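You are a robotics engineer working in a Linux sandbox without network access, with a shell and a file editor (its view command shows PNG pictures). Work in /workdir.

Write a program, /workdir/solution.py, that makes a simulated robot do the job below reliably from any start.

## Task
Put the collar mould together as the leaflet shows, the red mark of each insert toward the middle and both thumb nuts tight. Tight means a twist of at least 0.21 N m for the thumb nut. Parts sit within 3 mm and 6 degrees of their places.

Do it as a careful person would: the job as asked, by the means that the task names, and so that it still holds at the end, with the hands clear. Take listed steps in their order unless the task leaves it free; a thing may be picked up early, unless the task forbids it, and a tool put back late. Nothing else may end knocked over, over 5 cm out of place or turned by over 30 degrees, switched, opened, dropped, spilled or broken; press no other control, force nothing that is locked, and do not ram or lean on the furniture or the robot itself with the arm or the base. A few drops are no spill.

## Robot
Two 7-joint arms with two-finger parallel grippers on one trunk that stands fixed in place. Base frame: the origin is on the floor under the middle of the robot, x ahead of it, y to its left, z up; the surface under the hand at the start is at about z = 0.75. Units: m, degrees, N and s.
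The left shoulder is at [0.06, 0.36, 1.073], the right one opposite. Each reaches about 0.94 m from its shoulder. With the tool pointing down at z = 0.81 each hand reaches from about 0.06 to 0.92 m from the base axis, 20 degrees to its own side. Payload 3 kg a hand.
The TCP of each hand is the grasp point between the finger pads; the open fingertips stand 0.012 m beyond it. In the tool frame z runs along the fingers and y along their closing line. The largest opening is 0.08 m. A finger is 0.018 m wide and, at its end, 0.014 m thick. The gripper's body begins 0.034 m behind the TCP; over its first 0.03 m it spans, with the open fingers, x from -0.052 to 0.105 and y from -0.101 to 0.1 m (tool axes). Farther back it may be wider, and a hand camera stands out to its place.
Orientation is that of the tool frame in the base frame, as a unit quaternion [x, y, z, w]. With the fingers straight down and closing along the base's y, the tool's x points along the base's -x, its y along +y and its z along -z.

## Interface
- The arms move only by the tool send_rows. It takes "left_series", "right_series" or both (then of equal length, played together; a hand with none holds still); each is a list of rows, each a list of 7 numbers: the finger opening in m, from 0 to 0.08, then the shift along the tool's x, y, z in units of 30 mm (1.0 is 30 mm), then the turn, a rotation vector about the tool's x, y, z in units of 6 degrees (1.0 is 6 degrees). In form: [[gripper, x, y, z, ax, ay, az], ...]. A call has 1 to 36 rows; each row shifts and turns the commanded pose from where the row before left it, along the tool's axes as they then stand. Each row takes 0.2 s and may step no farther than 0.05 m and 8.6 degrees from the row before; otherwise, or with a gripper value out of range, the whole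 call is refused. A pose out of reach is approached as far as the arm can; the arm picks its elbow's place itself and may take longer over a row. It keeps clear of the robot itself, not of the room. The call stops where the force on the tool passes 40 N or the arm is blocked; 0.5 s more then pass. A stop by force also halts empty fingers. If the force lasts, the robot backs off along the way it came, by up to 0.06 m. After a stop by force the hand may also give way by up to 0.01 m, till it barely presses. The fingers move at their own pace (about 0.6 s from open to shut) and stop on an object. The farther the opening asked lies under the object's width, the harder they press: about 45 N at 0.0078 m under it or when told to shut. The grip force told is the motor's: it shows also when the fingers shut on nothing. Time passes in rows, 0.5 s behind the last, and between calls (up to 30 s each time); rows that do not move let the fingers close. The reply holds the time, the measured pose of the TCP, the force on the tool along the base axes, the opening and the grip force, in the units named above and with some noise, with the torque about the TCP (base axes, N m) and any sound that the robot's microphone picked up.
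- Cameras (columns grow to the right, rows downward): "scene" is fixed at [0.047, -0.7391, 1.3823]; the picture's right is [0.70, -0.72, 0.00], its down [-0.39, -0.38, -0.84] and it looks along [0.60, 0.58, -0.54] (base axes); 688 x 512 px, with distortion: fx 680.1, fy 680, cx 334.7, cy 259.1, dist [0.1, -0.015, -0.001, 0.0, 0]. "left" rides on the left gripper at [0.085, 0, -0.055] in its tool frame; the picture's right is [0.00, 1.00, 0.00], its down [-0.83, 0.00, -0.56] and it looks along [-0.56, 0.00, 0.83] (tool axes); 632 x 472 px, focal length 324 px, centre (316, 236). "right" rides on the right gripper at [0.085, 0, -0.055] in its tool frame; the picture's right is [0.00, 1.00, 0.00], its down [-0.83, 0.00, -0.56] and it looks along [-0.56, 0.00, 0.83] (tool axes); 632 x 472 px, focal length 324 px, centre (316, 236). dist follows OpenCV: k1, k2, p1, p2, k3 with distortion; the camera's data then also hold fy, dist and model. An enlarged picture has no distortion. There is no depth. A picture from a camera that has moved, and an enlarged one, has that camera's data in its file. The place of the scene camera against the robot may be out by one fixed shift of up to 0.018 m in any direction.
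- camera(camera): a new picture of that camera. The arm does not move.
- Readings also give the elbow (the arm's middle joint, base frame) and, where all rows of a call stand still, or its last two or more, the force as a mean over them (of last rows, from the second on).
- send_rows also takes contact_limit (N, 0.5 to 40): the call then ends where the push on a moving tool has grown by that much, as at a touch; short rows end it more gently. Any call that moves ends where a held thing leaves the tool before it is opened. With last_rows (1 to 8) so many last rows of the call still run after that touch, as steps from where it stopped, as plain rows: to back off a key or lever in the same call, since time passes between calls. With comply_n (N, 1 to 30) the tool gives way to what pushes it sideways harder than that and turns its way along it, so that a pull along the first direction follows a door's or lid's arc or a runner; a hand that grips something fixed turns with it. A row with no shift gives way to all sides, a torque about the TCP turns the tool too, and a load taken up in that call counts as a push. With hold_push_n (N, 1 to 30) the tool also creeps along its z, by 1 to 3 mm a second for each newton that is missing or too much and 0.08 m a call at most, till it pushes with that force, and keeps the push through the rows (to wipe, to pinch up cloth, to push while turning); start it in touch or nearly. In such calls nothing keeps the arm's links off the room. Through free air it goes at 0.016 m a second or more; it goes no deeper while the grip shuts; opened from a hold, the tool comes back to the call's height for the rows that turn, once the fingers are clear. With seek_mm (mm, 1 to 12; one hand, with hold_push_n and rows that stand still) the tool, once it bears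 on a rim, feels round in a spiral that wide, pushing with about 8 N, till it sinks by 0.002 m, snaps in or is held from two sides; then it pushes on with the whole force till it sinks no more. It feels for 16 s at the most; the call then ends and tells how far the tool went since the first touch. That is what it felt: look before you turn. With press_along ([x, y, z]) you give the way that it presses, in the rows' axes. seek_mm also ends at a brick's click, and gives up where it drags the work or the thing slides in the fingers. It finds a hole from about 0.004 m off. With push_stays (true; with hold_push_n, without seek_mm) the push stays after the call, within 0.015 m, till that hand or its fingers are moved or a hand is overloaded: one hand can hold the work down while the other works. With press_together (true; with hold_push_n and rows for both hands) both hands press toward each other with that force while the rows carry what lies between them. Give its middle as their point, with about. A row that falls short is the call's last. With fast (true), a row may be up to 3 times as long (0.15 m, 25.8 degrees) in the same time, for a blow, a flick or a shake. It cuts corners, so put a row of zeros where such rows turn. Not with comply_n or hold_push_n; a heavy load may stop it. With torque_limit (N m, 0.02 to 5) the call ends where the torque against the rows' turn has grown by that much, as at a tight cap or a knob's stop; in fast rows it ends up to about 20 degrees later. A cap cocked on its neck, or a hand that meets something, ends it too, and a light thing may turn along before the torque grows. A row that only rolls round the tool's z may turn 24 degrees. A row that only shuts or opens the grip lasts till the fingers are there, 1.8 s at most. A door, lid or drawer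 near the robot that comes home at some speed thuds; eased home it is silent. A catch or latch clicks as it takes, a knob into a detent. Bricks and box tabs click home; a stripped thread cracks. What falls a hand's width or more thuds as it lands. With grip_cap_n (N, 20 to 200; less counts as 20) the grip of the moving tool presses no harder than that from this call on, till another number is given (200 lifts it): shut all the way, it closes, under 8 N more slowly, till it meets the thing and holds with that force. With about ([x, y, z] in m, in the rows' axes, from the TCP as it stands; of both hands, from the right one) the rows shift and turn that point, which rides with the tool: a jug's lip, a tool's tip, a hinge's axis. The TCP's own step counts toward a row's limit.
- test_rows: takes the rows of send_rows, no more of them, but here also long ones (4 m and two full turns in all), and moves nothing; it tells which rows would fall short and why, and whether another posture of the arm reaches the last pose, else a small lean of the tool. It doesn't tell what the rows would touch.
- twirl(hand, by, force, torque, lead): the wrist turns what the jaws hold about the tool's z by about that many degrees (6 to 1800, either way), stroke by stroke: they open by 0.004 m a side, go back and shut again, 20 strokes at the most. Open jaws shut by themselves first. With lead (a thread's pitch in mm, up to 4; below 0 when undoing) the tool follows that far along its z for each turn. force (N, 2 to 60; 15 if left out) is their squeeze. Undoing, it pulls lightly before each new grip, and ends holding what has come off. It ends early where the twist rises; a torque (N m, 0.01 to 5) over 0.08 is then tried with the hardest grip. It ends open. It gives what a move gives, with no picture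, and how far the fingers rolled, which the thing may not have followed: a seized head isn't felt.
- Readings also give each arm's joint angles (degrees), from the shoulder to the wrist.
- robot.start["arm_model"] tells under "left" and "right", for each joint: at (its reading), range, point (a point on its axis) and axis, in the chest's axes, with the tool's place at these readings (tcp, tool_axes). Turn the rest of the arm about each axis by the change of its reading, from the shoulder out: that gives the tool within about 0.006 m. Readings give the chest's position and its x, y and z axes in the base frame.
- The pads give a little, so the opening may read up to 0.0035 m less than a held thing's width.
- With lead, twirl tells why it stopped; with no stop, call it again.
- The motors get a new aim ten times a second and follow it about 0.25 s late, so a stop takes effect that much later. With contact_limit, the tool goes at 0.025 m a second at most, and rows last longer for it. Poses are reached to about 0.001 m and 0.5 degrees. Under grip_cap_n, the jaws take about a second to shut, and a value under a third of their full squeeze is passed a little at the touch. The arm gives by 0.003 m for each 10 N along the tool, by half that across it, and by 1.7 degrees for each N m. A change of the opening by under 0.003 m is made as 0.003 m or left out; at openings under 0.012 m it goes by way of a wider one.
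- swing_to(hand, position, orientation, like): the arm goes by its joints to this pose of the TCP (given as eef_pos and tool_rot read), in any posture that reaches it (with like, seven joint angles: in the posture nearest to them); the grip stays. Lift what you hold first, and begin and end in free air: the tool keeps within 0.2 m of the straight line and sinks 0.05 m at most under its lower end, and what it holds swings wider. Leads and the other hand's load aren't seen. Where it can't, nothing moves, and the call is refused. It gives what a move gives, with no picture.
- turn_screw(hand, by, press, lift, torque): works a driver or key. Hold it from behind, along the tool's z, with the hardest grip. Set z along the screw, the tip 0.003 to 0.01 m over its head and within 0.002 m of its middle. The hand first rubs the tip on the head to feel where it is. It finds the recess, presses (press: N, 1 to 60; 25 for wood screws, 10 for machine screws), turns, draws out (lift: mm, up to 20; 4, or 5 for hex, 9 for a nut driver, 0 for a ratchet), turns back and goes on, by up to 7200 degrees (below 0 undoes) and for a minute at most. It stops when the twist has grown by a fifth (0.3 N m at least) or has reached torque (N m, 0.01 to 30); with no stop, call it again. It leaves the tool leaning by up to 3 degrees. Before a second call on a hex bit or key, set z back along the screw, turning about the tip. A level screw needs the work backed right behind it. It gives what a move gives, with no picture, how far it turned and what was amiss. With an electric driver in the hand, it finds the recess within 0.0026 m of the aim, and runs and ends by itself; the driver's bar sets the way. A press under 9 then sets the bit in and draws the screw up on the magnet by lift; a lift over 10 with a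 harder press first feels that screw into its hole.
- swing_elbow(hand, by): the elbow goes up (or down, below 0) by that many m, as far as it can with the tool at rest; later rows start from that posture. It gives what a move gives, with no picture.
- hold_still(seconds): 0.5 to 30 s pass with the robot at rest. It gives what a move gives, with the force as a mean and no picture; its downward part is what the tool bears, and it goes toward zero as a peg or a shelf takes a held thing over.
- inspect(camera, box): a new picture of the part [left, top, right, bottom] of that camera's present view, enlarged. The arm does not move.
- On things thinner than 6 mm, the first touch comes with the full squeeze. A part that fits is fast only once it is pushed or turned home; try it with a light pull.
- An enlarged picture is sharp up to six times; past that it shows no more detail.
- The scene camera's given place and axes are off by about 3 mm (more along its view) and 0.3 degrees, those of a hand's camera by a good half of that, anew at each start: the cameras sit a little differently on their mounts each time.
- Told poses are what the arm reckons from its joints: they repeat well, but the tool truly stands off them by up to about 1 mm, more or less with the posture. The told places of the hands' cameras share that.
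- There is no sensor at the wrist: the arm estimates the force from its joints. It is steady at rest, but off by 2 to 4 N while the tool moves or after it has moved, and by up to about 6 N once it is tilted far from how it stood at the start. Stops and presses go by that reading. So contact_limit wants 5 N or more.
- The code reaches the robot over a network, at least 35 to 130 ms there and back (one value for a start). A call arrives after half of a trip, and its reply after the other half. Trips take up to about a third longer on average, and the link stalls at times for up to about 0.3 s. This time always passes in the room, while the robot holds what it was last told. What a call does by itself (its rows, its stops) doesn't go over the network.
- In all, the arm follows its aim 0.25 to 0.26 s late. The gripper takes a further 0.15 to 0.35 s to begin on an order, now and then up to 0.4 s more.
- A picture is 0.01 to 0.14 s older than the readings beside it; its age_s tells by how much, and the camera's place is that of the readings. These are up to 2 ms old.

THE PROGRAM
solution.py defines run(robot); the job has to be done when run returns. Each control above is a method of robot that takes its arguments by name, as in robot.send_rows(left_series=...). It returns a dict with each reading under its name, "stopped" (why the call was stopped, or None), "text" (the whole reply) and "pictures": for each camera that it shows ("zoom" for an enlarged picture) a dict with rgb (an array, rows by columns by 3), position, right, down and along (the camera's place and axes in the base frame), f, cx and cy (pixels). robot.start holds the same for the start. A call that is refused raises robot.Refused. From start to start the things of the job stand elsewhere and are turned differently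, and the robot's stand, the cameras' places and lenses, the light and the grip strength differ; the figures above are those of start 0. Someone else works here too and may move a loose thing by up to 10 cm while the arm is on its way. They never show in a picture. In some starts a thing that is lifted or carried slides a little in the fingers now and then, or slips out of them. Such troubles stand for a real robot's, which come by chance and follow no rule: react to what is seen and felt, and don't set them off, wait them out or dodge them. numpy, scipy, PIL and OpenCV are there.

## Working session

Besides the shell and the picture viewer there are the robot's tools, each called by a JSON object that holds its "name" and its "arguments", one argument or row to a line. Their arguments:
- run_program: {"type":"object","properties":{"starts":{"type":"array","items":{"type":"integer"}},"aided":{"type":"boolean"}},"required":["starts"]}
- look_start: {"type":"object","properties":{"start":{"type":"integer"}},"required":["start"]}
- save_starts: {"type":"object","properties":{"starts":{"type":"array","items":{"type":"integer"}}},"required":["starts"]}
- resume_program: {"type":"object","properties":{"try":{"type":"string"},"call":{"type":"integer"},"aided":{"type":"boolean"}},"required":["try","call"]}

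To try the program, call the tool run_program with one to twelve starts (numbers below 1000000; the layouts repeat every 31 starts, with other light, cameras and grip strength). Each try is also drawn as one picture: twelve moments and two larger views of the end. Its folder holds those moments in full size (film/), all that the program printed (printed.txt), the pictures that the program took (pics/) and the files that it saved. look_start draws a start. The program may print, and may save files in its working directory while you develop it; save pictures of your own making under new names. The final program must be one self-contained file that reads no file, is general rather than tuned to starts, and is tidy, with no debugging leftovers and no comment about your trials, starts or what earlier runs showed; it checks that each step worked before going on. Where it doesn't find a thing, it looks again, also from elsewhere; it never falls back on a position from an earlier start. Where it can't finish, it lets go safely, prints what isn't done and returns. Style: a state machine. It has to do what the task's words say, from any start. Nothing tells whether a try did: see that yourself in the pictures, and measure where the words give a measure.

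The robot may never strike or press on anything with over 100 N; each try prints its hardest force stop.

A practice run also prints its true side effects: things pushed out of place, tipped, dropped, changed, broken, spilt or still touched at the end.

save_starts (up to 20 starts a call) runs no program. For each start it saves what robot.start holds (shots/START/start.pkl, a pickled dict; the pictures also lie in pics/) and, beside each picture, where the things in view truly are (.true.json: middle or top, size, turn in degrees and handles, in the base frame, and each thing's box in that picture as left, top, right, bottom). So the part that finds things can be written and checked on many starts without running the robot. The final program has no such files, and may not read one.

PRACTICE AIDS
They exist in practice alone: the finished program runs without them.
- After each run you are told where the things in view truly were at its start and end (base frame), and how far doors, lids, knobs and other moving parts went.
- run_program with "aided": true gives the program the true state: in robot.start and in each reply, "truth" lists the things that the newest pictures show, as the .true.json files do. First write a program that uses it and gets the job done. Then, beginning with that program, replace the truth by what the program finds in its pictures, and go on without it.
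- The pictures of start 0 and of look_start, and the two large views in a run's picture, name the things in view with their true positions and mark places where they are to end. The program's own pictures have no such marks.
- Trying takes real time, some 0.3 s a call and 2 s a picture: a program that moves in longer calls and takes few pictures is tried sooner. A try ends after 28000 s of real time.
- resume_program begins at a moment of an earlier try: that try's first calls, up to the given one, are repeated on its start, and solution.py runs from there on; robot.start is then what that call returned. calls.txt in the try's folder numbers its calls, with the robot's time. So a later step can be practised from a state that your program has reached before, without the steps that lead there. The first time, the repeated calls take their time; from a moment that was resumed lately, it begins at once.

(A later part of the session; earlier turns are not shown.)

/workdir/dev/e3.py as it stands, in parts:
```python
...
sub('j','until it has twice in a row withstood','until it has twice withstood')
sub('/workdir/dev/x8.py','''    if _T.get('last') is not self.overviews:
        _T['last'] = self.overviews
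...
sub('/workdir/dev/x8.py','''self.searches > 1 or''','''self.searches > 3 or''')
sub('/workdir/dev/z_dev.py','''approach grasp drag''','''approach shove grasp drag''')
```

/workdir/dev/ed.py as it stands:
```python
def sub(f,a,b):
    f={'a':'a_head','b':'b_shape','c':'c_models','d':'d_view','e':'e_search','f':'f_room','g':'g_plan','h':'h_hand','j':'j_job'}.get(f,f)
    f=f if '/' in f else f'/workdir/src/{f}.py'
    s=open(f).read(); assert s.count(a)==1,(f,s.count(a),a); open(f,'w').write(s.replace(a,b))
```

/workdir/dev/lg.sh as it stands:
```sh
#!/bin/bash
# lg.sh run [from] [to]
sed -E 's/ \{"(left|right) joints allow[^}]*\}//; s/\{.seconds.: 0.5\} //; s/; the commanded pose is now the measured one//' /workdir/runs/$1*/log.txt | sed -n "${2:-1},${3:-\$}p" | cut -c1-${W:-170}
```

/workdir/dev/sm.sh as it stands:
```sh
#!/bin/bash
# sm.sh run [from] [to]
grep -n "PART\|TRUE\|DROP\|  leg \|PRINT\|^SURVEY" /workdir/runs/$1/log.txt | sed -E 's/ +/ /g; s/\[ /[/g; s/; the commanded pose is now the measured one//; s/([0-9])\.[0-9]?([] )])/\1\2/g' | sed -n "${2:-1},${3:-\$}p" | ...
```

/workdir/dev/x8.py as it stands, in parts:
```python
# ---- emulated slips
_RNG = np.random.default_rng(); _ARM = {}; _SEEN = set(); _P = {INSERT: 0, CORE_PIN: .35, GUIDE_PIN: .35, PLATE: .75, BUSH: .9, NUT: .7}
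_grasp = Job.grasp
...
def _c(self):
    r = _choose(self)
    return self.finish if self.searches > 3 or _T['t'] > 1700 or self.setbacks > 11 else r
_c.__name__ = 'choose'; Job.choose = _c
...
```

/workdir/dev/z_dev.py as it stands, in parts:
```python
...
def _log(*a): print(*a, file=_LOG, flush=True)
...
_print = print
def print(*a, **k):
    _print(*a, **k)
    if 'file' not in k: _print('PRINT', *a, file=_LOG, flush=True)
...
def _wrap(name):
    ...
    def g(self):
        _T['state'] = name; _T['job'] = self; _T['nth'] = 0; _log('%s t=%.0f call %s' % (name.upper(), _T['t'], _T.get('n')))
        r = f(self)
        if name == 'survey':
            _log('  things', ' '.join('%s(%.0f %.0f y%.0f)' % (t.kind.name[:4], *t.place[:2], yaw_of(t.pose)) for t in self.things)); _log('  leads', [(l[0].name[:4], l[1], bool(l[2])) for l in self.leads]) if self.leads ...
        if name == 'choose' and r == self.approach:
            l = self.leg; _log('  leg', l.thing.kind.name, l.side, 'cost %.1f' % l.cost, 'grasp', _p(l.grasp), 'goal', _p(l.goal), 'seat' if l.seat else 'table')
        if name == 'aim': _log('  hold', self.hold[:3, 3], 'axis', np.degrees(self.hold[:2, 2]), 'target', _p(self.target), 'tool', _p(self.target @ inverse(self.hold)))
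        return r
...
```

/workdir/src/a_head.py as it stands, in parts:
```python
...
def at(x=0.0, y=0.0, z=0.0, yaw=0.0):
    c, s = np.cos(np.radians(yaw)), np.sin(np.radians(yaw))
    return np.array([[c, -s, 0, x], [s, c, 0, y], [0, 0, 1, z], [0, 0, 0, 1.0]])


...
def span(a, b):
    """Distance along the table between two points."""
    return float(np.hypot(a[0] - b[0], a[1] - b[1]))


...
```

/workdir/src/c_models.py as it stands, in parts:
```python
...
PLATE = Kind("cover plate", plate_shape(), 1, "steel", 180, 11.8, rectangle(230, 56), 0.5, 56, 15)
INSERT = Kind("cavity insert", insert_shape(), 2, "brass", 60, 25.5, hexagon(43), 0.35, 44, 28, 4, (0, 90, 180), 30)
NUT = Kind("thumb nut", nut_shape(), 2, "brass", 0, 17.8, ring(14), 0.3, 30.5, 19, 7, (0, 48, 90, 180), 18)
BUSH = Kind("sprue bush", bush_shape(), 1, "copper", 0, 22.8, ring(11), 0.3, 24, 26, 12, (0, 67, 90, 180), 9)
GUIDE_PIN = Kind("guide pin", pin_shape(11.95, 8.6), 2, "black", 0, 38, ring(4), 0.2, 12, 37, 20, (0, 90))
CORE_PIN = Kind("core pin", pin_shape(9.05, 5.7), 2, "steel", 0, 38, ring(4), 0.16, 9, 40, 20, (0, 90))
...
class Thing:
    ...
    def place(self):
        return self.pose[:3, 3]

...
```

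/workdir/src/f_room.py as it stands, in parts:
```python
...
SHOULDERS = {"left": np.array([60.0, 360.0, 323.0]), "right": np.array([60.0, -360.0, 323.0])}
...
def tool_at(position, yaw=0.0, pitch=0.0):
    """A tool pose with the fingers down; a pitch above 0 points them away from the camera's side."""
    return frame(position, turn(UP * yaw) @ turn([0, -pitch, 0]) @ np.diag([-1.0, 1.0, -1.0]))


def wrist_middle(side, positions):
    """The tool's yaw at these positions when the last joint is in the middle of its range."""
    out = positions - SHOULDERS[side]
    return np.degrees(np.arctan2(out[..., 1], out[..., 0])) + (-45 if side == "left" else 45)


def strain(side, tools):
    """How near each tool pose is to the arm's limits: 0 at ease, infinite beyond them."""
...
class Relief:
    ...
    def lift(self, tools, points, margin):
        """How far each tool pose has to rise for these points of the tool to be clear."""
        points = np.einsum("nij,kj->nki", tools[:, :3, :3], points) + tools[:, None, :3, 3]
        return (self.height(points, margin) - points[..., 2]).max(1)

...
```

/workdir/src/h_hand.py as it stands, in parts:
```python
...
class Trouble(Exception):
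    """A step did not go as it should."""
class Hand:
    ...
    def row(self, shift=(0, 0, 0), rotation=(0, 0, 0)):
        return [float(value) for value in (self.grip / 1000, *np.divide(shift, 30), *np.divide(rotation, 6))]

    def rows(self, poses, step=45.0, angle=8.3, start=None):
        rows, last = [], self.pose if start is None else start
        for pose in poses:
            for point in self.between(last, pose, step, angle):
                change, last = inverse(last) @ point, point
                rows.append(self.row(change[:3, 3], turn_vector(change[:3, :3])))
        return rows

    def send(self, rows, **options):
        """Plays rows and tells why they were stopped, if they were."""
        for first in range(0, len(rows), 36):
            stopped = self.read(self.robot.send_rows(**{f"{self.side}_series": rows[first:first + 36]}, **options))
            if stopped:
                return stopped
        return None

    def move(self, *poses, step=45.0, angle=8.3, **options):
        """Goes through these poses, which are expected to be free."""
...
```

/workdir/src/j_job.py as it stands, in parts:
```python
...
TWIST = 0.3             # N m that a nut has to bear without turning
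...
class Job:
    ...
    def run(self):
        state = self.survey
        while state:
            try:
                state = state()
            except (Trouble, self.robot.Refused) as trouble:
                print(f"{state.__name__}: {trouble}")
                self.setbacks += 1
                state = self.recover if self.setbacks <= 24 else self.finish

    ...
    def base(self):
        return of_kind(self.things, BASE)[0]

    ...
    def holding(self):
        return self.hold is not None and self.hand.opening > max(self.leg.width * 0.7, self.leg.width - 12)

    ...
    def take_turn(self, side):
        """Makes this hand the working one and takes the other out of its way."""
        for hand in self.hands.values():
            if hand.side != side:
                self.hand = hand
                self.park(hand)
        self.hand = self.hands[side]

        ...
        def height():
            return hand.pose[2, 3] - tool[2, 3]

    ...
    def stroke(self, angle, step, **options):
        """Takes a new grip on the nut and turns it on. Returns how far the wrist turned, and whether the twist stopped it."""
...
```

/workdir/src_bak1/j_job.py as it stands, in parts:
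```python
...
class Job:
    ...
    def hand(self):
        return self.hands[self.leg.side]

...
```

```bash
cd /workdir; grep -n "things\|  leg \|^DRAG" -A0 runs/033_start29/log.txt | grep -v "^--" | head -16 | cut -c1-330; W=190 dev/lg.sh 033_start29 50 100 | grep -v "fit v\|test"; grep -h "seek_mm" runs/03[23]_start*/log.txt | sed -E 's/.*#[0-9]+ [0-9.]+ (.) send_5 \{.hold_push_n.: 10, .seek_mm.: ([0-9.]+)\} \([^ ]+ [^ ]+ ([^ ]+) .* (o[0-9.]+) g[0-9]+ (F\[[^]]*\]) .*el\[[^]]*\]/\1 \3 \4 \5/; s/the (left|right) tool went since the first touch//' | cut -c1-120
```

```text
10:  things moul(699 -5 y-1) pin (800 -271 y91) leaf(870 -85 y-90) cove(700 348 y14) cavi(703 105 y-11) cavi(691 220 y175) thum(721 -120 y0) thum(783 -132 y0) spru(608 -211 y-0) guid(684 -196 y-0) guid(572 -149 y-0) core(800 -226 y91) core(799 -187 y91)
16:  leg mould base left cost 0.0 grasp (699.5 -5.3 46.0 y-90.6 t0.0) goal (684.5 -35.3 0.0 y-0.6 t0.0) table
26:DRAG t=34 call 22
43:  things moul(688 -27 y-0) pin (799 -271 y90) leaf(870 -86 y-89) cove(701 348 y14) cavi(702 106 y-12) cavi(691 220 y174) thum(783 -132 y-0) thum(721 -121 y-0) spru(608 -211 y-0) guid(685 -197 y0) guid(572 -148 y0) core(800 -226 y91) core(800 -187 y91)
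49:  leg mould base left cost 0.0 grasp (688.0 -27.0 46.0 y-90.1 t0.0) goal (688.0 -42.0 0.0 y-0.1 t0.0) table
59:DRAG t=76 call 50
75:  things moul(690 -32 y0) pin (800 -271 y90) leaf(870 -86 y-89) cove(700 347 y14) cavi(702 105 y-12) cavi(691 220 y174) thum(783 -133 y-0) thum(721 -121 y0) spru(608 -211 y-0) guid(573 -148 y-0) guid(683 -197 y-0) core(799 -226 y91) core(799 -187 y91)
81:  leg mould base left cost 0.0 grasp (689.6 -32.2 46.0 y-89.8 t0.0) goal (689.6 -47.2 0.0 y0.2 t0.0) table
92:DRAG t=117 call 78
109:  things moul(692 -40 y0) pin (800 -271 y90) leaf(871 -86 y-90) cove(701 348 y14) cavi(702 106 y-12) cavi(691 220 y174) thum(784 -133 y-0) thum(722 -120 y0) spru(609 -211 y-0) guid(685 -197 y0) guid(573 -148 y-0) core(800 -226 y91) core(800 -187 y91)
115:  leg cavity insert left cost 0.2 grasp (702.4 105.6 28.0 y-11.7 t0.0) goal (655.6 -39.9 16.0 y0.3 t0.0) seat
151:  leg cavity insert left cost 1.2 grasp (691.2 220.5 28.0 y-6.1 t0.0) goal (728.9 -39.5 16.0 y-179.6 t0.0) seat
188:  leg core pin right cost 0.0 grasp (800.1 -226.3 44.0 y60.6 t0.0) goal (655.9 -39.9 16.0 y90.4 t0.0) seat
224:  leg core pin right cost 0.0 grasp (799.8 -187.1 44.0 y60.6 t0.0) goal (729.5 -38.9 16.0 y90.3 t0.0) seat
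258:  leg guide pin right cost 0.1 grasp (684.7 -196.8 37.0 y0.0 t0.0) goal (618.5 -39.8 16.0 y0.4 t0.0) seat
292:  leg guide pin right cost 1.0 grasp (572.6 -147.6 37.0 y15.0 t0.0) goal (767.3 -38.0 16.0 y-14.5 t0.0) seat
APPROACH t=66 call 43
  #44 68.8 l send_7  (670.8 119.8 198.1 y-48.6 t3.6) o29.7 g0 F[0 1 2] T-0.01 el[273 300 563]  
  #45 70.7 l send_6  (688.4 -27.0 90.8 y-90.2 t0.3) o29.7 g0 F[ 0  0 -2] T0.05 el[333 243 459]  
  #46 71.7 l hold_0 (688.0 -26.8 90.6 y-89.8 t0.3) o29.7 g0 F[0 1 0] T0.03 el[333 243 459]  
GRASP t=72 call 47
  #48 74.1 l send_4  (689.0 -28.3 49.0 y-90.2 t0.2) o29.7 g0 F[1 2 1] T0.01 el[341 237 435]  
  #49 74.8 l send_1 {'contact_limit': 9} (689.6 -27.6 45.3 y-90.2 t0.1) o29.7 g0 F[-1  2  2] T-0.09 el[342 237 432]  
  #50 76.0 l send_1  (689.4 -27.5 45.2 y-90.2 t0.1) o18.9 g40 F[-1  3  2] T-0.12 el[342 237 433]  
DRAG t=76 call 50
  #51 78.0 l send_6  (690.9 -32.2 45.2 y-89.8 t0.4) o18.9 g40 F[-1  3  0] T-0.10 el[342 233 428] stopped in row 6 (left hand): the force on the tool passed its limit at 40 N (the readings ar
RELEASE t=78 call 51
  #52 79.0 l send_1  (691.0 -32.2 45.4 y-89.8 t0.4) o29.9 g0 F[0 2 0] T0.01 el[342 233 428]  {'stops so far': '1, the hardest at 40 N'}
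  #53 80.5 l send_5  (690.3 -32.3 90.2 y-89.8 t0.4) o29.9 g0 F[-1  0 -2] T-0.03 el[334 239 453]  {'stops so far': '1, the hardest at 40 N'}
SURVEY t=80 call 53
  #54 82.4 l send_6  (646.0 128.9 234.8 y-44.8 t0.3) o29.9 g0 F[-2 -1  0] T-0.11 el[235 312 594]  {'stops so far': '1, the hardest at 40 N'}
  #55 84.1 l send_6  (599.9 289.7 380.4 y0.0 t0.4) o29.9 g0 F[ 0  0 -1] T-0.01 el[126 350 643]  {'stops so far': '1, the hardest at 40 N'}
  #56 86.0 l send_4  (648.0 159.4 325.6 y-0.2 t8.1) o79.4 g0 F[0 2 0] T-0.03 el[229 318 600]  {'stops so far': '1, the hardest at 40 N'}
  #57 87.1 l hold_0 (648.0 159.5 325.7 y-0.2 t8.1) o79.4 g0 F[0 2 0] T-0.04 el[228 318 600]  {'stops so far': '1, the hardest at 40 N'}
  #59 89.5 r send_4  (647.6 -160.4 326.3 y-0.2 t7.9) o80.1 g0 F[2 0 2] T0.02 el[ 227 -318  601]  {'stops so far': '1, the hardest at 40 N'}
  #60 90.5 r hold_0 (647.6 -160.5 326.0 y-0.2 t7.9) o80.1 g0 F[2 0 2] T0.02 el[ 227 -318  600]  {'stops so far': '1, the hardest at 40 N'}
  #62 93.8 l send_4  (649.9 289.6 324.7 y-0.2 t8.0) o79.4 g0 F[0 0 1] T0.03 el[209 348 613]  {'stops so far': '1, the hardest at 40 N'}
  #63 94.9 l hold_0 (649.9 289.9 324.8 y-0.2 t8.1) o79.4 g0 F[0 0 0] T-0.08 el[209 348 613]  {'stops so far': '1, the hardest at 40 N'}
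  #65 96.6 r send_5  (650.3 -339.1 325.8 y0.4 t8.1) o80.1 g0 F[0 2 1] T0.01 el[ 207 -358  615]  {'stops so far': '1, the hardest at 40 N'}
  #66 97.7 r hold_0 (650.0 -339.9 325.4 y0.4 t8.3) o80.1 g0 F[0 0 1] T0.10 el[ 207 -358  615]  {'stops so far': '1, the hardest at 40 N'}
  things moul(690 -32 y0) pin (800 -271 y90) leaf(870 -86 y-89) cove(700 347 y14) cavi(702 105 y-12) cavi(691 220 y174) thum(783 -133 y-0) thum(721 -121 y0) spru(608 -211 y-0) guid(573 -148 
HUNT t=98 call 67
CHOOSE t=98 call 67
  #68 107.3 r send_3  (600.0 -289.5 378.6 y-0.2 t0.4) o80.1 g0 F[ 2  0 -2] T0.09 el[ 126 -350  643]  {'stops so far': '1, the hardest at 40 N'}
  leg mould base left cost 0.0 grasp (689.6 -32.2 46.0 y-89.8 t0.0) goal (689.6 -47.2 0.0 y0.2 t0.0) table
APPROACH t=107 call 70
  #71 109.5 l send_7  (672.8 116.4 198.4 y-48.4 t3.8) o29.9 g0 F[-1  0  1] T0.08 el[276 302 561]  {'stops so far': '1, the hardest at 40 N'}
  #72 111.4 l send_6  (689.3 -32.8 91.8 y-89.8 t0.2) o29.9 g0 F[1 1 0] T-0.11 el[336 244 454]  {'stops so far': '1, the hardest at 40 N'}
  #73 112.5 l swing0 {'by': 0.2} (689.8 -32.5 91.9 y-89.7 t0.3) o29.9 g0 F[1 1 1] T-0.06 el[326 228 459]  {'stops so far': '1, the hardest at 40 N'}
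  #74 113.6 l hold_0 (689.7 -32.4 91.8 y-89.7 t0.3) o29.9 g0 F[1 1 1] T-0.05 el[326 228 459]  {'stops so far': '1, the hardest at 40 N'}
GRASP t=114 call 75
  #76 115.2 l send_4  (690.6 -32.5 47.8 y-89.7 t0.4) o29.9 g0 F[2 0 2] T-0.08 el[334 222 434]  {'stops so far': '1, the hardest at 40 N'}
  #77 116.0 l send_1 {'contact_limit': 9} (690.9 -32.1 45.6 y-90.2 t0.3) o29.9 g0 F[0 1 1] T-0.07 el[336 223 432]  {'stops so far': '1, the hardest at 40 N'}
  #78 117.1 l send_1  (690.9 -31.8 45.4 y-90.2 t0.3) o18.9 g40 F[-1  0  1] T0.04 el[336 223 431]  {'stops so far': '1, the hardest at 40 N'}
DRAG t=117 call 78
  #79 118.9 l send_6  (692.8 -40.6 45.3 y-89.8 t0.3) o18.9 g39 F[-2 15  4] T0.05 el[336 217 423]  {'stops so far': '1, the hardest at 40 N'}
  #80 119.7 l send_1  (692.8 -40.6 45.2 y-89.8 t0.3) o18.9 g40 F[-2  3  2] T0.02 el[336 217 424]  {'stops so far': '1, the hardest at 40 N'}
RELEASE t=120 call 80
  #81 120.7 l send_1  (692.8 -40.6 45.3 y-89.8 t0.3) o29.9 g0 F[-2  2  1] T0.03 el[336 217 424]  {'stops so far': '1, the hardest at 40 N'}
  #82 122.4 l send_5  (693.1 -40.9 90.5 y-89.8 t0.3) o29.9 g0 F[-1  0 -1] T-0.04 el[328 222 448]  {'stops so far': '1, the hardest at 40 N'}
SURVEY t=122 call 82
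  #83 124.3 l send_6  (645.8 124.5 234.3 y-44.8 t0.0) o29.9 g0 F[ 0 -1  0] T0.03 el[231 300 594]  {'stops so far': '1, the hardest at 40 N'}
  #84 126.1 l send_6  (600.1 290.7 380.4 y0.3 t0.2) o29.9 g0 F[0 0 0] T-0.01 el[127 352 643]  {'stops so far': '1, the hardest at 40 N'}
l 44.1 o43.9 F[-1  0  0] stopped in row 5 (left hand): it sank and bears again, or is held from two sides; the commanded
l 43.6 o43.9 F[ 0  1 -2] stopped in row 5 (left hand): the force on the tool passed its limit at 40 N (the readings are 
r 81.0 o30.4 F[-1 -2  2] stopped in row 5 (right hand): it sank and bears again, or is held from two sides; the commande
l 79.7 o29.9 F[-1  0  0] stopped in row 5 (left hand): it sank and bears again, or is held from two sides; the commanded
r 79.8 o29.9 F[-2 -1  2] stopped in row 5 (right hand): it sank and bears again, or is held from two sides; the commande
l 80.0 o29.9 F[0 0 0] stopped in row 5 (left hand): it sank and bears again, or is held from two sides; the commanded po
l 43.5 o43.7 F[-5  4  5]  {'': [-0.0004, -0.0002, 0.0]}
l 42.8 o43.7 F[ 2 -8  6]  {'': [-0.0012, 0.0005, 0.0]}
r 43.5 o44.1 F[-8 -1  6]  {'': [-0.0008, 0.0001, -0.0004]}
r 79.3 o30.0 F[-1  0  0] stopped in row 5 (right hand): it sank and bears again, or is held from two sides; the commande
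r 79.7 o29.7 F[0 0 1] stopped in row 5 (right hand): it sank and bears again, or is held from two sides; the commanded p
l 80.5 o29.9 F[ 2 -1 -2] stopped in row 5 (left hand): it sank and bears again, or is held from two sides; the commanded
l 81.1 o29.7 F[0 0 1] stopped in row 5 (left hand): it sank and bears again, or is held from two sides; the commanded po
l 43.8 o44.1 F[ 2  0 -2] stopped in row 5 (left hand): it sank and bears again, or is held from two sides; the commanded
l 43.0 o44.1 F[-10 -10   6]  {'': [-0.0008, 0.0007, -0.0004]}
r 79.4 o30.0 F[1 4 0] stopped in row 5 (right hand): it sank and bears again, or is held from two sides; the commanded p
l 43.9 o44.0 F[ 5 -4 -6]  {'': [-0.0004, 0.0008, 0.0005]}
l 43.1 o44.0 F[  0 -10   6]  {'': [-0.0014, 0.0007, 0.0]}
r 80.6 o30.0 F[-1  0  1] stopped in row 5 (right hand): it sank and bears again, or is held from two sides; the commande
r 44.1 o44.0 F[ 0  0 -1] stopped in row 5 (right hand): it sank and bears again, or is held from two sides; the commande
l 80.1 o29.7 F[ 1 -1  1] stopped in row 5 (left hand): it sank and bears again, or is held from two sides; the commanded
r 44.0 o43.8 F[-3 -2  0] stopped in row 5 (right hand): it sank and bears again, or is held from two sides; the commande
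l 79.7 o29.8 F[-1 -2  0] stopped in row 5 (left hand): it sank and bears again, or is held from two sides; the commanded
r 80.4 o30.4 F[ 0 -2  1] stopped in row 5 (right hand): it sank and bears again, or is held from two sides; the commande
r 45.0 o43.9 F[ 0 -2 -3] stopped in row 5 (right hand): it sank and bears again, or is held from two sides; the commande
```

```bash
cd /workdir/dev && cat > e5.py <<'EOF'
from ed import sub
sub('j','''        for _ in range(3 if entered and entry > 2 else 0):
            before = height()
            if before < 2.2 or not self.holding():
                break
            hand.send([hand.row()] * 5, hold_push_n=10, seek_mm=1.5 if kind is PLATE else 3,
                      press_along=list(-hand.pose[2, :3]))
            if height() > before - 1:
                break
''','''        for attempt in range(4 if entered and entry > 2 else 0):
            before, feeling = height(), {"seek_mm": 1.5 if kind is PLATE else 3} if attempt else {}
            if before < 2.2 or not self.holding():
                break
            hand.send([hand.row()] * 7, hold_push_n=10, press_along=list(-hand.pose[2, :3]), **feeling)
            if feeling and height() > before - 1:
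                break
''')
sub('j','''        hand.move(at(z=entry + 20 - height()) @ hand.pose, step=8)
''','''        hand.lift(entry + 20 - height(), 8)
''')
sub('j','''        hand.move(at(z=15) @ hand.pose, at(z=45 + 60 * max(0, -hand.pose[2, 0])) @ hand.pose, step=15)
''','''        hand.lift(45 + 60 * max(0, -hand.pose[2, 0]))
''')
sub('j','''        hand.move(at(z=15) @ hand.pose, at(z=45) @ hand.pose, step=15)
''','''        hand.lift(45)
''')
sub('j','''        hand.send(hand.rows([at(z=45) @ hand.pose], 10))
''','''        hand.lift(45)
''')
sub('j','''            hand.send(hand.rows([at(z=45) @ hand.pose], 15))
''','''            hand.lift(45)
''')
sub('h','''    def ease(self, commanded):''','''    def lift(self, height, step=12.0):
        if self.send(self.rows([at(z=height) @ self.pose], step)):
            raise Trouble(f"the {self.side} hand does not come free")

    def ease(self, commanded):''')
sub('j','''        self.take_turn(min(self.hands, key=lambda side: strain(side, tool_at(place, wrist_middle(side, place)))
                           + 0.3 * (side != self.hand.side)))
''','''        costs = {side: min(strain(side, tool_at(place, wrist_middle(side, place))), span(place, SHOULDERS[side]))
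                 + 0.3 * (side != self.hand.side) for side in self.hands}
        self.take_turn(min(costs, key=costs.get))
''')
sub('j','''        for _ in range(9):
            angle, stopped = self.stroke(100, 6, torque_limit=TWIST)
            borne += stopped and angle < 60
''','''        for _ in range(12):
            angle, stopped = self.stroke(100, 6, torque_limit=TWIST)
            borne += stopped and angle < 30
''')
sub('j','''        x = min(self.base.place[0] - 40, 720) if earlier else 500
''','''        x = np.clip(self.room[0, 0] + 100, 430, 680) if earlier else 500
''')
EOF
python e5.py; cd ..; grep -n "def survey" -A36 src/j_job.py
```

```text
193:    def survey(self):
194-        """Looks at the whole table, from more and more places until all that is needed is found."""
195-        views, earlier = {side: [] for side in self.hands}, self.things
196-        x = np.clip(self.room[0, 0] + 100, 430, 680) if earlier else 500
197-        if self.hand:
198-            self.park(self.hand)
199-        for number, (ahead, *sideways, yaw) in enumerate(ROUNDS):
200-            for (side, hand), y in zip(self.hands.items(), sideways):
201-                pitch = -8 if earlier or number else -20
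202-                self.overview(hand, tool_at([max(x + ahead, 430), y, 325], -yaw * np.sign(y), pitch), views[side])
203-            search = Search(sum(views.values(), []))
204-            for kind in KINDS if number else KINDS[:1]:
205-                shape = self.mould_shape() if kind is BASE else kind.shape
206-                poses = [thing.pose for thing in of_kind(earlier, kind) if not thing.toppled]
207-                if kind is CORE_PIN and (self.searches or not unmoved(BLOCK, earlier, search.things)):
208-                    poses += search.free_holes()
209-                search.find(kind, self.wanted(kind), shape, poses, self.phantoms)
210-                if kind is BASE and search.things:
211-                    search.keep_to_table()
212-            if not of_kind(search.things, BASE):
213-                x = 500 + 70 * number
214-                continue
215-            x = min(search.things[0].place[0] - 40, 720)
216-            if number:
217-                unseen = [kind for kind in (BLOCK, LEAFLET) if not of_kind(search.things, kind)]
218-                self.things = search.things + [thing for thing in earlier if thing.kind in unseen]
219-                if not self.missing() or (earlier and number > 1 and not self.searches):
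220-                    break
221-        if not of_kind(search.things, BASE):
222-            print("the mould base is not to be found")
223-            return self.finish
224-        if self.room is None:
225-            points = np.vstack([apply(thing.pose, rim_of(thing.kind)) for thing in self.things if thing.kind is not LEAFLET])
226-            self.room = np.array([points.min(0), points.max(0)])[:, :2]
227-        due = [seat for seat in self.open_seats() if seat.kind is self.open_seats()[0].kind]
228-        self.leads = [(seat.kind, apply(self.base.pose @ seat.offset, seat.kind.middle), seat)
229-                      for seat in due if self.mishap or seat.kind in self.missing()]
```

```bash
cd /workdir/dev && cat > e6.py <<'EOF'
from ed import sub
sub('j','''        x = np.clip(self.room[0, 0] + 100, 430, 680) if earlier else 500
''','''        x = 500 if self.room is None else min(self.room[0, 0] + 100, 680)
''')
sub('j','''            except (Trouble, self.robot.Refused) as trouble:
                print(f"{state.__name__}: {trouble}")
''','''            except Exception as trouble:
                print(f"{state.__name__}: {trouble}")
''')
sub('/workdir/dev/z_dev.py','''        r = f(self)
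        if name == 'survey':''','''        try: r = f(self)
        except Trouble: raise
        except Exception: _print('EXC', traceback.format_exc()[-700:]); _log(traceback.format_exc()); raise
        if name == 'survey':''')
sub('/workdir/dev/x8.py','''_P = {INSERT: 0, CORE_PIN: .35, GUIDE_PIN: .35, PLATE: .75, BUSH: .9, NUT: .7}''','''_P = {INSERT: .1, CORE_PIN: .1, GUIDE_PIN: .15, PLATE: .9, BUSH: .8, NUT: .6}''')
sub('/workdir/dev/x8.py','''_T['t'] > 1700 or self.setbacks > 11''','''_T['t'] > 2200 or self.setbacks > 13''')
EOF
python e6.py; cd ..; cat dev/exp.sh; dev/exp.sh dev/x8.py
```

```text
#!/bin/bash
cd /workdir; cat src/[a-z]_*.py dev/z_dev.py "$1" > solution.py; python -m py_compile solution.py
```

{"name": "run_program", "arguments": {
  "starts": [0,3,4,5,14,20,27,28],
  "aided": true
}}

```text
start 0: the program ran to its end; ended at 455 s after 401 calls; force stops 0; side effects: none; picture: runs/034_start0/film.png
truly, at the start (base frame, m): mould base middle [0.618, -0.022, 0.785], turned -171.0 degrees; cavity insert middle [0.708, 0.147, 0.763], turned -9.0 degrees; core pin middle [0.574, -0.211, 0.774], turned -67.0 degrees; guide pin middle [0.652, -0.431, 0.77], turned 163.0 degrees; cavity insert middle [0.631, 0.192, 0.763], turned 97.0 degrees; core pin middle [0.59, -0.246, 0.774], turned -67.0 degrees; guide pin middle [0.73, -0.332, 0.77], turned 75.0 degrees; cover plate middle [0.522, 0.239, 0.756], turned -98.0 degrees; sprue bush middle [0.617, -0.54, 0.761], turned -39.0 degrees; thumb nut middle [0.493, -0.287, 0.759], turned 87.0 degrees; thumb nut middle [0.603, -0.449, 0.759], turned -137.0 degrees; pin block middle [0.607, -0.288, 0.758], turned -67.0 degrees; leaflet middle [0.865, -0.107, 0.883], turned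 -91.0 degrees
truly, at the end (base frame, m): mould base middle [0.618, -0.022, 0.785], turned -171.0 degrees; cavity insert middle [0.582, -0.027, 0.779], turned 8.0 degrees; core pin middle [0.582, -0.027, 0.786], turned -66.0 degrees; guide pin middle [0.545, -0.033, 0.786], turned 157.0 degrees; cavity insert middle [0.654, -0.016, 0.779], turned -171.0 degrees; core pin middle [0.654, -0.016, 0.786], turned -66.0 degrees; guide pin middle [0.691, -0.01, 0.786], turned 69.0 degrees; cover plate middle [0.618, -0.021, 0.798], turned -172.0 degrees; sprue bush middle [0.618, -0.021, 0.804], turned -40.0 degrees; thumb nut middle [0.521, -0.037, 0.82], turned 95.0 degrees; thumb nut middle [0.715, -0.006, 0.82], turned -130.0 degrees; pin block middle [0.607, -0.288, 0.758], turned -66.0 degrees; leaflet middle [0.865, -0.107, 0.883], turned -91.0 degrees
the cavity insert is in its place
the cavity insert is in its place
the core pin is in its place
the core pin is in its place
the guide pin is in its place
the guide pin is in its place
DROP cover plate mid
carry: slip
the cover plate is in its place
DROP sprue bush end
carry: slip
the sprue bush is in its place
DROP thumb nut mid
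carry: slip
DROP thumb nut aim
lower: slip
the mould is together and both nuts are tight
t=455

start 3: the program ran to its end; ended at 461 s after 317 calls; force stops 0; side effects: none; picture: runs/034_start3/film.png
truly, at the start (base frame, m): mould base middle [0.672, -0.081, 0.785], turned -90.0 degrees; cavity insert middle [0.561, -0.081, 0.763], turned -19.0 degrees; core pin middle [0.685, -0.272, 0.774], turned -90.0 degrees; guide pin middle [0.741, -0.415, 0.77], turned 92.0 degrees; cavity insert middle [0.697, 0.126, 0.763], turned -121.0 degrees; core pin middle [0.685, -0.311, 0.774], turned -90.0 degrees; guide pin middle [0.827, -0.366, 0.77], turned 14.0 degrees; cover plate middle [0.773, 0.293, 0.756], turned 26.0 degrees; sprue bush middle [0.763, -0.181, 0.761], turned 80.0 degrees; thumb nut middle [0.604, -0.24, 0.759], turned -23.0 degrees; thumb nut middle [0.537, -0.378, 0.759], turned -35.0 degrees; pin block middle [0.685, -0.356, 0.758], turned -90.0 degrees
truly, at the end (base frame, m): mould base middle [0.672, -0.081, 0.785], turned -90.0 degrees; cavity insert middle [0.673, -0.117, 0.779], turned 90.0 degrees; core pin middle [0.673, -0.117, 0.786], turned -86.0 degrees; guide pin middle [0.673, -0.155, 0.786], turned 93.0 degrees; cavity insert middle [0.672, -0.045, 0.779], turned -90.0 degrees; core pin middle [0.672, -0.044, 0.786], turned -89.0 degrees; guide pin middle [0.744, -0.189, 0.756], turned 35.0 degrees; cover plate middle [0.773, 0.293, 0.756], turned 26.0 degrees; sprue bush middle [0.763, -0.181, 0.761], turned 80.0 degrees; thumb nut middle [0.604, -0.24, 0.759], turned -23.0 degrees; thumb nut middle [0.537, -0.378, 0.759], turned -35.0 degrees; pin block middle [0.685, -0.356, 0.758], turned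 -90.0 degrees
the cavity insert is in its place
the cavity insert is not where it was
the cavity insert is in its place
the core pin is in its place
the core pin is in its place
the guide pin is in its place
DROP guide pin end
carry: slip
no guide pin is found where a hand can take it
no guide pin is found where a hand can take it
no guide pin is found where a hand can take it
no guide pin is found where a hand can take it
not done: placing a guide pin, placing a cover plate, placing a sprue bush, placing a thumb nut, placing a thumb nut, tightening a thumb nut, tightening a thumb nut
t=461

start 4: the program ran to its end; ended at 522 s after 462 calls; force stops 0; side effects: none; picture: runs/034_start4/film.png
truly, at the start (base frame, m): mould base middle [0.597, 0.012, 0.785], turned -35.0 degrees; cavity insert middle [0.633, 0.332, 0.763], turned 50.0 degrees; core pin middle [0.701, -0.209, 0.774], turned -102.0 degrees; guide pin middle [0.609, -0.22, 0.77], turned -16.0 degrees; cavity insert middle [0.559, 0.447, 0.763], turned 66.0 degrees; core pin middle [0.693, -0.247, 0.774], turned -102.0 degrees; guide pin middle [0.628, -0.135, 0.77], turned 114.0 degrees; cover plate middle [0.603, 0.224, 0.756], turned -16.0 degrees; sprue bush middle [0.718, -0.15, 0.761], turned 31.0 degrees; thumb nut middle [0.529, -0.14, 0.759], turned -57.0 degrees; thumb nut middle [0.579, -0.365, 0.759], turned 129.0 degrees; pin block middle [0.683, -0.291, 0.758], turned -102.0 degrees
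truly, at the end (base frame, m): mould base middle [0.597, 0.012, 0.785], turned -35.0 degrees; cavity insert middle [0.568, 0.033, 0.779], turned -35.0 degrees; core pin middle [0.568, 0.033, 0.786], turned -96.0 degrees; guide pin middle [0.536, 0.054, 0.787], turned -1.0 degrees; cavity insert middle [0.626, -0.009, 0.779], turned 145.0 degrees; core pin middle [0.627, -0.009, 0.787], turned -92.0 degrees; guide pin middle [0.658, -0.031, 0.787], turned 138.0 degrees; cover plate middle [0.597, 0.011, 0.798], turned -35.0 degrees; sprue bush middle [0.597, 0.011, 0.804], turned 44.0 degrees; thumb nut middle [0.517, 0.068, 0.82], turned 143.0 degrees; thumb nut middle [0.677, -0.044, 0.82], turned 139.0 degrees; pin block middle [0.683, -0.291, 0.758], turned -102.0 degrees; leaflet middle [0.856, -0.064, 0.883], turned -89.0 degrees
the cavity insert is in its place
the cavity insert is in its place
the core pin is in its place
the core pin is in its place
the guide pin is in its place
the guide pin is in its place
DROP cover plate end
carry: slip
no cover plate is found where a hand can take it
the cover plate is in its place
DROP sprue bush aim
lower: slip
DROP thumb nut mid
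carry: slip
the thumb nut is not where it was
the thumb nut is in its place
the thumb nut is in its place
the mould is together and both nuts are tight
t=522

start 5: the program ran to its end; ended at 1318 s after 1103 calls; force stops 0; side effects: none; picture: runs/034_start5/film.png
truly, at the start (base frame, m): mould base middle [0.59, -0.032, 0.785], turned 101.0 degrees; cavity insert middle [0.667, 0.144, 0.763], turned -167.0 degrees; core pin middle [0.627, -0.196, 0.774], turned -85.0 degrees; guide pin middle [0.788, -0.403, 0.77], turned 153.0 degrees; cavity insert middle [0.802, 0.238, 0.763], turned -16.0 degrees; core pin middle [0.63, -0.235, 0.774], turned -85.0 degrees; guide pin middle [0.559, -0.356, 0.77], turned 161.0 degrees; cover plate middle [0.521, 0.241, 0.756], turned -105.0 degrees; sprue bush middle [0.485, -0.451, 0.761], turned 160.0 degrees; thumb nut middle [0.745, -0.319, 0.759], turned -92.0 degrees; thumb nut middle [0.512, -0.332, 0.759], turned 137.0 degrees; leaflet middle [0.848, -0.028, 0.883], turned -84.0 degrees; pin block middle [0.634, -0.28, 0.758], turned -85.0 degrees
truly, at the end (base frame, m): mould base middle [0.59, -0.032, 0.785], turned 101.0 degrees; core pin middle [0.597, -0.067, 0.787], turned -79.0 degrees; guide pin middle [0.577, 0.041, 0.787], turned 149.0 degrees; core pin middle [0.584, 0.004, 0.786], turned -34.0 degrees; guide pin middle [0.604, -0.104, 0.787], turned 157.0 degrees; cover plate middle [0.591, -0.032, 0.798], turned -79.0 degrees; sprue bush middle [0.591, -0.032, 0.804], turned -46.0 degrees; thumb nut middle [0.608, -0.128, 0.82], turned -95.0 degrees; thumb nut middle [0.572, 0.064, 0.82], turned 1.0 degrees; pin block middle [0.634, -0.28, 0.758], turned -85.0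 degrees
DROP cavity insert end
carry: slip
the cavity insert is in its place
the cavity insert is in its place
the core pin is in its place
DROP core pin end
carry: slip
no core pin is found where a hand can take it
the core pin is not where it was
the core pin is in its place
approach: the right hand fell short
survey: the right hand fell short
survey: the right hand fell short
survey: the right hand fell short
the guide pin is in its place
the guide pin is in its place
DROP cover plate end
carry: slip
the cover plate is in its place
DROP sprue bush end
carry: slip
the sprue bush is not where it was
the sprue bush is in its place
the thumb nut is in its place
DROP thumb nut end
carry: slip
the thumb nut is not where it was
the thumb nut is in its place
the mould is together and both nuts are tight
t=1318

start 14: the program ran to its end; ended at 546 s after 454 calls; force stops 0; side effects: none; picture: runs/034_start14/film.png
truly, at the start (base frame, m): mould base middle [0.645, -0.043, 0.785], turned -13.0 degrees; cavity insert middle [0.736, 0.171, 0.763], turned -32.0 degrees; core pin middle [0.654, -0.194, 0.774], turned -116.0 degrees; guide pin middle [0.751, -0.315, 0.77], turned 5.0 degrees; cavity insert middle [0.804, 0.299, 0.763], turned 28.0 degrees; core pin middle [0.637, -0.229, 0.774], turned -116.0 degrees; guide pin middle [0.797, -0.282, 0.77], turned -150.0 degrees; cover plate middle [0.572, 0.212, 0.756], turned -84.0 degrees; sprue bush middle [0.685, -0.402, 0.761], turned -164.0 degrees; thumb nut middle [0.613, -0.427, 0.759], turned 129.0 degrees; thumb nut middle [0.767, -0.453, 0.759], turned -150.0 degrees; pin block middle [0.618, -0.27, 0.758], turned -116.0 degrees; leaflet middle [0.902, -0.026, 0.883], turned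 -93.0 degrees
truly, at the end (base frame, m): mould base middle [0.645, -0.043, 0.785], turned -13.0 degrees; cavity insert middle [0.681, -0.051, 0.779], turned 167.0 degrees; core pin middle [0.68, -0.051, 0.787], turned -119.0 degrees; guide pin middle [0.717, -0.06, 0.787], turned 6.0 degrees; cavity insert middle [0.61, -0.034, 0.779], turned -14.0 degrees; core pin middle [0.61, -0.035, 0.786], turned -118.0 degrees; guide pin middle [0.573, -0.026, 0.787], turned -178.0 degrees; cover plate middle [0.645, -0.043, 0.798], turned -13.0 degrees; sprue bush middle [0.645, -0.044, 0.804], turned 180.0 degrees; thumb nut middle [0.741, -0.065, 0.82], turned 131.0 degrees; thumb nut middle [0.55, -0.02, 0.82], turned -145.0 degrees; pin block middle [0.618, -0.27, 0.758], turned -116.0 degrees
the cavity insert is in its place
the cavity insert is in its place
the core pin is in its place
the core pin is in its place
the guide pin is in its place
the guide pin is in its place
DROP cover plate aim
lower: slip
no cover plate is found where a hand can take it
the cover plate is in its place
DROP sprue bush end
carry: slip
the sprue bush is in its place
the thumb nut is in its place
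DROP thumb nut aim
lower: slip
the mould is together and both nuts are tight
t=546

start 20: the program ran to its end; ended at 2157 s after 1619 calls; force stops 0; side effects: none; picture: runs/034_start20/film.png
truly, at the start (base frame, m): mould base middle [0.632, -0.051, 0.785], turned -99.0 degrees; cavity insert middle [0.52, -0.055, 0.763], turned 20.0 degrees; core pin middle [0.542, -0.253, 0.774], turned -87.0 degrees; guide pin middle [0.608, -0.267, 0.77], turned 156.0 degrees; cavity insert middle [0.732, 0.237, 0.763], turned -33.0 degrees; core pin middle [0.544, -0.292, 0.774], turned -87.0 degrees; guide pin middle [0.525, -0.176, 0.77], turned -51.0 degrees; cover plate middle [0.561, 0.215, 0.756], turned -122.0 degrees; sprue bush middle [0.661, -0.466, 0.761], turned -97.0 degrees; thumb nut middle [0.475, -0.132, 0.759], turned -39.0 degrees; thumb nut middle [0.478, -0.38, 0.759], turned -172.0 degrees; pin block middle [0.546, -0.337, 0.758], turned -87.0 degrees; leaflet middle [0.83, -0.041, 0.883], turned -84.0 degrees
truly, at the end (base frame, m): mould base middle [0.632, -0.051, 0.785], turned -99.0 degrees; cavity insert middle [0.627, -0.087, 0.779], turned 81.0 degrees; core pin middle [0.627, -0.087, 0.786], turned -84.0 degrees; guide pin middle [0.608, -0.267, 0.77], turned 156.0 degrees; cavity insert middle [0.638, -0.015, 0.779], turned -99.0 degrees; core pin middle [0.56, -0.167, 0.755], turned 1.0 degrees; guide pin middle [0.525, -0.176, 0.77], turned -51.0 degrees; cover plate middle [0.561, 0.215, 0.756], turned -122.0 degrees; sprue bush middle [0.661, -0.466, 0.761], turned -97.0 degrees; thumb nut middle [0.475, -0.132, 0.759], turned -39.0 degrees; thumb nut middle [0.478, -0.38, 0.759], turned -172.0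 degrees; pin block middle [0.545, -0.337, 0.758], turned -87.0 degrees; leaflet middle [0.83, -0.041, 0.883], turned -84.0 degrees
the cavity insert is in its place
the cavity insert is in its place
the core pin is in its place
carry: the right hand did not get through: stopped in row 3 (right hand): the held thing left the tool; the commanded pose is now the measured one
no core pin is found where a hand can take it
carry: the right hand did not get through: stopped in row 5 (right hand): the held thing left the tool; the commanded pose is now the measured one
the core pin is not where it was
the core pin is not where it was
the core pin is not where it was
the core pin is not where it was
no core pin is found where a hand can take it
the core pin is not where it was
the core pin is not where it was
the core pin is not where it was
no core pin is found where a hand can take it
the core pin is not where it was
the core pin is not where it was
the core pin is not where it was
no core pin is found where a hand can take it
not done: placing a core pin, placing a guide pin, placing a guide pin, placing a cover plate, placing a sprue bush, placing a thumb nut, placing a thumb nut, tightening a thumb nut, tightening a thumb nut
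t=2157

start 27: the program ran to its end; ended at 1740 s after 1534 calls; force stops 0; side effects: mould nut on the floor; picture: runs/034_start27/film.png
truly, at the start (base frame, m): mould base middle [0.651, 0.109, 0.785], turned 163.0 degrees; cavity insert middle [0.745, 0.26, 0.763], turned 87.0 degrees; core pin middle [0.716, -0.02, 0.774], turned -77.0 degrees; guide pin middle [0.643, -0.179, 0.77], turned 134.0 degrees; cavity insert middle [0.763, 0.369, 0.763], turned -51.0 degrees; core pin middle [0.725, -0.058, 0.774], turned -77.0 degrees; guide pin middle [0.647, -0.005, 0.77], turned -64.0 degrees; cover plate middle [0.571, 0.324, 0.756], turned 87.0 degrees; sprue bush middle [0.529, -0.035, 0.761], turned 69.0 degrees; thumb nut middle [0.574, -0.118, 0.759], turned -102.0 degrees; thumb nut middle [0.803, -0.254, 0.759], turned -46.0 degrees; pin block middle [0.735, -0.102, 0.758], turned -77.0 degrees; leaflet middle [0.909, 0.12, 0.883], turned -90.0 degrees
truly, at the end (base frame, m): mould base middle [0.651, 0.109, 0.785], turned 163.0 degrees; cavity insert middle [0.617, 0.12, 0.779], turned -17.0 degrees; core pin middle [0.686, 0.098, 0.786], turned -101.0 degrees; guide pin middle [0.581, 0.131, 0.786], turned 133.0 degrees; cavity insert middle [0.686, 0.099, 0.779], turned 163.0 degrees; core pin middle [0.618, 0.12, 0.786], turned -76.0 degrees; guide pin middle [0.722, 0.088, 0.786], turned -66.0 degrees; cover plate middle [0.651, 0.109, 0.798], turned 163.0 degrees; sprue bush middle [0.651, 0.109, 0.804], turned -179.0 degrees; thumb nut middle [0.534, 0.727, 0.015], turned 49.0 degrees; thumb nut middle [0.745, 0.081, 0.82], turned -49.0 degrees; pin block middle [0.735, -0.102, 0.758], turned -77.0 degrees
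the cavity insert is in its place
the cavity insert is in its place
the core pin is in its place
the core pin is in its place
the guide pin is in its place
the guide pin is in its place
DROP cover plate end
carry: slip
carry: the left hand did not get through: stopped in row 3 (left hand): the held thing left the tool; the commanded pose is now the measured one
the cover plate is in its place
DROP sprue bush end
carry: slip
the sprue bush is in its place
carry: the left hand did not get through: stopped in row 6 (left hand): the held thing left the tool; the commanded pose is now the measured one
the thumb nut is not where it was
the thumb nut is in its place
carry: the right hand did not get through: stopped in row 4 (right hand): the held thing left the tool; the commanded pose is now the measured one
no thumb nut is found where a hand can take it
no thumb nut is found where a hand can take it
no thumb nut is found where a hand can take it
no thumb nut is found where a hand can take it
not done: placing a thumb nut, tightening a thumb nut
t=1740

start 28: the program ran to its end; ended at 582 s after 482 calls; force stops 0; side effects: none; picture: runs/034_start28/film.png
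truly, at the start (base frame, m): mould base middle [0.685, 0.042, 0.785], turned -94.0 degrees; cavity insert middle [0.576, -0.037, 0.763], turned 155.0 degrees; core pin middle [0.656, -0.204, 0.774], turned -94.0 degrees; guide pin middle [0.821, -0.274, 0.77], turned -2.0 degrees; cavity insert middle [0.777, 0.321, 0.763], turned -78.0 degrees; core pin middle [0.654, -0.243, 0.774], turned -94.0 degrees; guide pin middle [0.725, -0.155, 0.77], turned 80.0 degrees; cover plate middle [0.532, 0.175, 0.756], turned 93.0 degrees; sprue bush middle [0.838, -0.349, 0.761], turned -121.0 degrees; thumb nut middle [0.644, -0.136, 0.759], turned 164.0 degrees; thumb nut middle [0.574, -0.173, 0.759], turned -94.0 degrees; pin block middle [0.651, -0.288, 0.758], turned -94.0 degrees
truly, at the end (base frame, m): mould base middle [0.685, 0.042, 0.785], turned -94.0 degrees; core pin middle [0.683, 0.006, 0.786], turned -94.0 degrees; guide pin middle [0.69, 0.116, 0.787], turned 9.0 degrees; core pin middle [0.687, 0.078, 0.786], turned -94.0 degrees; guide pin middle [0.68, -0.032, 0.786], turned 107.0 degrees; cover plate middle [0.685, 0.042, 0.798], turned 86.0 degrees; sprue bush middle [0.686, 0.042, 0.804], turned -125.0 degrees; thumb nut middle [0.767, -0.053, 0.759], turned -12.0 degrees; thumb nut middle [0.678, -0.056, 0.82], turned -98.0 degrees; pin block middle [0.651, -0.288, 0.758], turned -94.0 degrees
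the cavity insert is in its place
the cavity insert is not where it was
the cavity insert is in its place
the core pin is in its place
the core pin is in its place
the guide pin is in its place
the guide pin is in its place
DROP cover plate end
lower: slip
no cover plate is found where a hand can take it
no cover plate is found where a hand can take it
the cover plate is in its place
the sprue bush is in its place
DROP thumb nut aim
lower: slip
the thumb nut is in its place
no thumb nut is found where a hand can take it
no thumb nut is found where a hand can take it
no thumb nut is found where a hand can take it
no thumb nut is found where a hand can take it
not done: placing a thumb nut, tightening a thumb nut
t=582
```

```bash
cd /workdir; W=170 dev/sm.sh 034_start3 | tail -14; echo; W=170 dev/sm.sh 034_start28 | tail -32; echo;  W=150 dev/sm.sh 034_start20 | grep -v "None at" | sed -n '8,50p'
```

```text
284: TRUE guide pin [673 -155 36] in base [-73 1 36 ] tilt 0
285: TRUE guide pin [744 -189 6] in base [-108 -69 6 ] tilt 90
304: PART case 1 guide pin tilt 91 bearing -54 at [744 -189 6] in base [-108 -71 6] truth off [-0 0 -0] tilt 90
307:PRINT no guide pin is found where a hand can take it
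308:SURVEY t=285 call 234
322:PRINT no guide pin is found where a hand can take it
323:SURVEY t=310 call 248
350: TRUE guide pin [673 -155 36] in base [-73 1 36 ] tilt 0
351: TRUE guide pin [744 -189 6] in base [-107 -69 6 ] tilt 90
370: PART case 2 guide pin tilt 90 bearing 125 at [745 -189 5] in base [-108 -71 5] truth off [-1 0 0] tilt 90
373:PRINT no guide pin is found where a hand can take it
374:SURVEY t=423 call 301
388:PRINT no guide pin is found where a hand can take it
392:PRINT not done: placing a guide pin, placing a cover plate, placing a sprue bush, placing a thumb nut, placing a thumb nut, tightening a thumb nut, tightening a thumb

237: leg guide pin right cost 1 grasp (820 -273 37 y75 t10) goal (689 115 16 y11 t0) seat
273:PRINT the guide pin is in its place
277: leg cover plate right cost 0 grasp (532 174 15 y93 t0) goal (685 42 42 y86 t0) seat
298:DROP cover plate end tool in base [0 64 68]
299:PRINT lower: slip
304:SURVEY t=222 call 221
321: TRUE cover plate [616 46 22] in base [-0 69 22 ] tilt 37
339: PART case 1 cover plate tilt 36 bearing 176 at [616 46 20] in base [0 68 20] truth off [-0 -0 1] tilt 37
342:PRINT no cover plate is found where a hand can take it
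345: leg cover plate right cost 4 grasp (616 46 40 y80 t0) goal (579 46 16 y86 t36) table
355:SURVEY t=312 call 269
370:PRINT no cover plate is found where a hand can take it
374: leg cover plate left cost 0 grasp (594 48 23 y-20 t0) goal (559 68 0 y85 t0) table
385:SURVEY t=355 call 296
403: leg cover plate right cost 1 grasp (562 66 15 y88 t0) goal (685 41 42 y86 t0) seat
439:PRINT the cover plate is in its place
443: leg sprue bush right cost 1 grasp (836 -347 26 y60 t0) goal (684 42 42 y-3 t0) seat
477:PRINT the sprue bush is in its place
481: leg thumb nut right cost 0 grasp (643 -136 19 y75 t0) goal (678 -56 63 y-3 t0) seat
502:DROP thumb nut aim tool in base [-98 -1 100]
503:PRINT lower: slip
508:SURVEY t=454 call 387
545: leg thumb nut right cost 0 grasp (572 -172 19 y75 t0) goal (678 -56 63 y-4 t0) seat
575:PRINT the thumb nut is in its place
578:PRINT no thumb nut is found where a hand can take it
579:SURVEY t=516 call 440
593:PRINT no thumb nut is found where a hand can take it
594:SURVEY t=534 call 454
607:PRINT no thumb nut is found where a hand can take it
608:SURVEY t=554 call 467
621:PRINT no thumb nut is found where a hand can take it
625:PRINT not done: placing a thumb nut, tightening a thumb nut

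137: leg core pin right cost 0 grasp (543 -293 44 y62 t0) goal (637 -15 16 y96 t0) seat
149:PRINT carry: the right hand did not get through: stopped in row 3 (right hand): the held thing left the tool
154:SURVEY t=116 call 107
172: TRUE core pin [627 -87 36] in base [-35 -0 36 ] tilt 0
173: TRUE core pin [544 -292 24] in base [-251 50 24 ] tilt 0
509:PRINT no core pin is found where a hand can take it
510:SURVEY t=658 call 523
527: leg core pin right cost 0 grasp (543 -291 44 y62 t0) goal (636 -14 16 y96 t0) seat
540:PRINT carry: the right hand did not get through: stopped in row 5 (right hand): the held thing left the tool
545:SURVEY t=703 call 553
571: leg core pin right cost 0 grasp (539 -294 44 y62 t0) goal (637 -15 16 y96 t0) seat
577:PRINT the core pin is not where it was
588:SURVEY t=747 call 592
604: leg core pin right cost 0 grasp (549 -418 44 y47 t0) goal (636 -14 16 y96 t0) seat
610:PRINT the core pin is not where it was
621:SURVEY t=789 call 624
655: leg core pin right cost 0 grasp (540 -254 44 y62 t0) goal (637 -15 16 y96 t0) seat
660:PRINT the core pin is not where it was
671:SURVEY t=883 call 679
693: leg core pin right cost 0 grasp (544 -379 44 y47 t0) goal (637 -15 16 y96 t0) seat
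698:PRINT the core pin is not where it was
709:SURVEY t=938 call 718
737: TRUE core pin [627 -87 36] in base [-36 -1 36 ] tilt 0
738: TRUE core pin [560 -167 5] in base [-125 52 5 ] tilt 90
852: PART case 45 core pin tilt 91 bearing -89 at [560 -166 4 ] in base [-124 54 4 ] truth off [0 -0 1 ] tilt 90
855:PRINT no core pin is found where a hand can take it
856:SURVEY t=1167 call 886
872: leg core pin right cost 0 grasp (540 -294 44 y62 t0) goal (636 -15 16 y96 t0) seat
878:PRINT the core pin is not where it was
889:SURVEY t=1207 call 918
905: leg core pin right cost 0 grasp (549 -418 44 y48 t0) goal (636 -15 16 y96 t0) seat
910:PRINT the core pin is not where it was
921:SURVEY t=1243 call 949
955: leg core pin right cost 0 grasp (540 -253 44 y62 t0) goal (636 -15 16 y96 t0) seat
960:PRINT the core pin is not where it was
971:SURVEY t=1328 call 1004
999: TRUE core pin [627 -87 36] in base [-35 -0 36 ] tilt 0
1000: TRUE core pin [560 -167 5] in base [-125 53 5 ] tilt 90
1330:PRINT no core pin is found where a hand can take it
1331:SURVEY t=1850 call 1426
1348: leg core pin right cost 0 grasp (541 -294 44 y62 t0) goal (636 -15 16 y96 t0) seat
1354:PRINT the core pin is not where it was
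1366:SURVEY t=1892 call 1460
```

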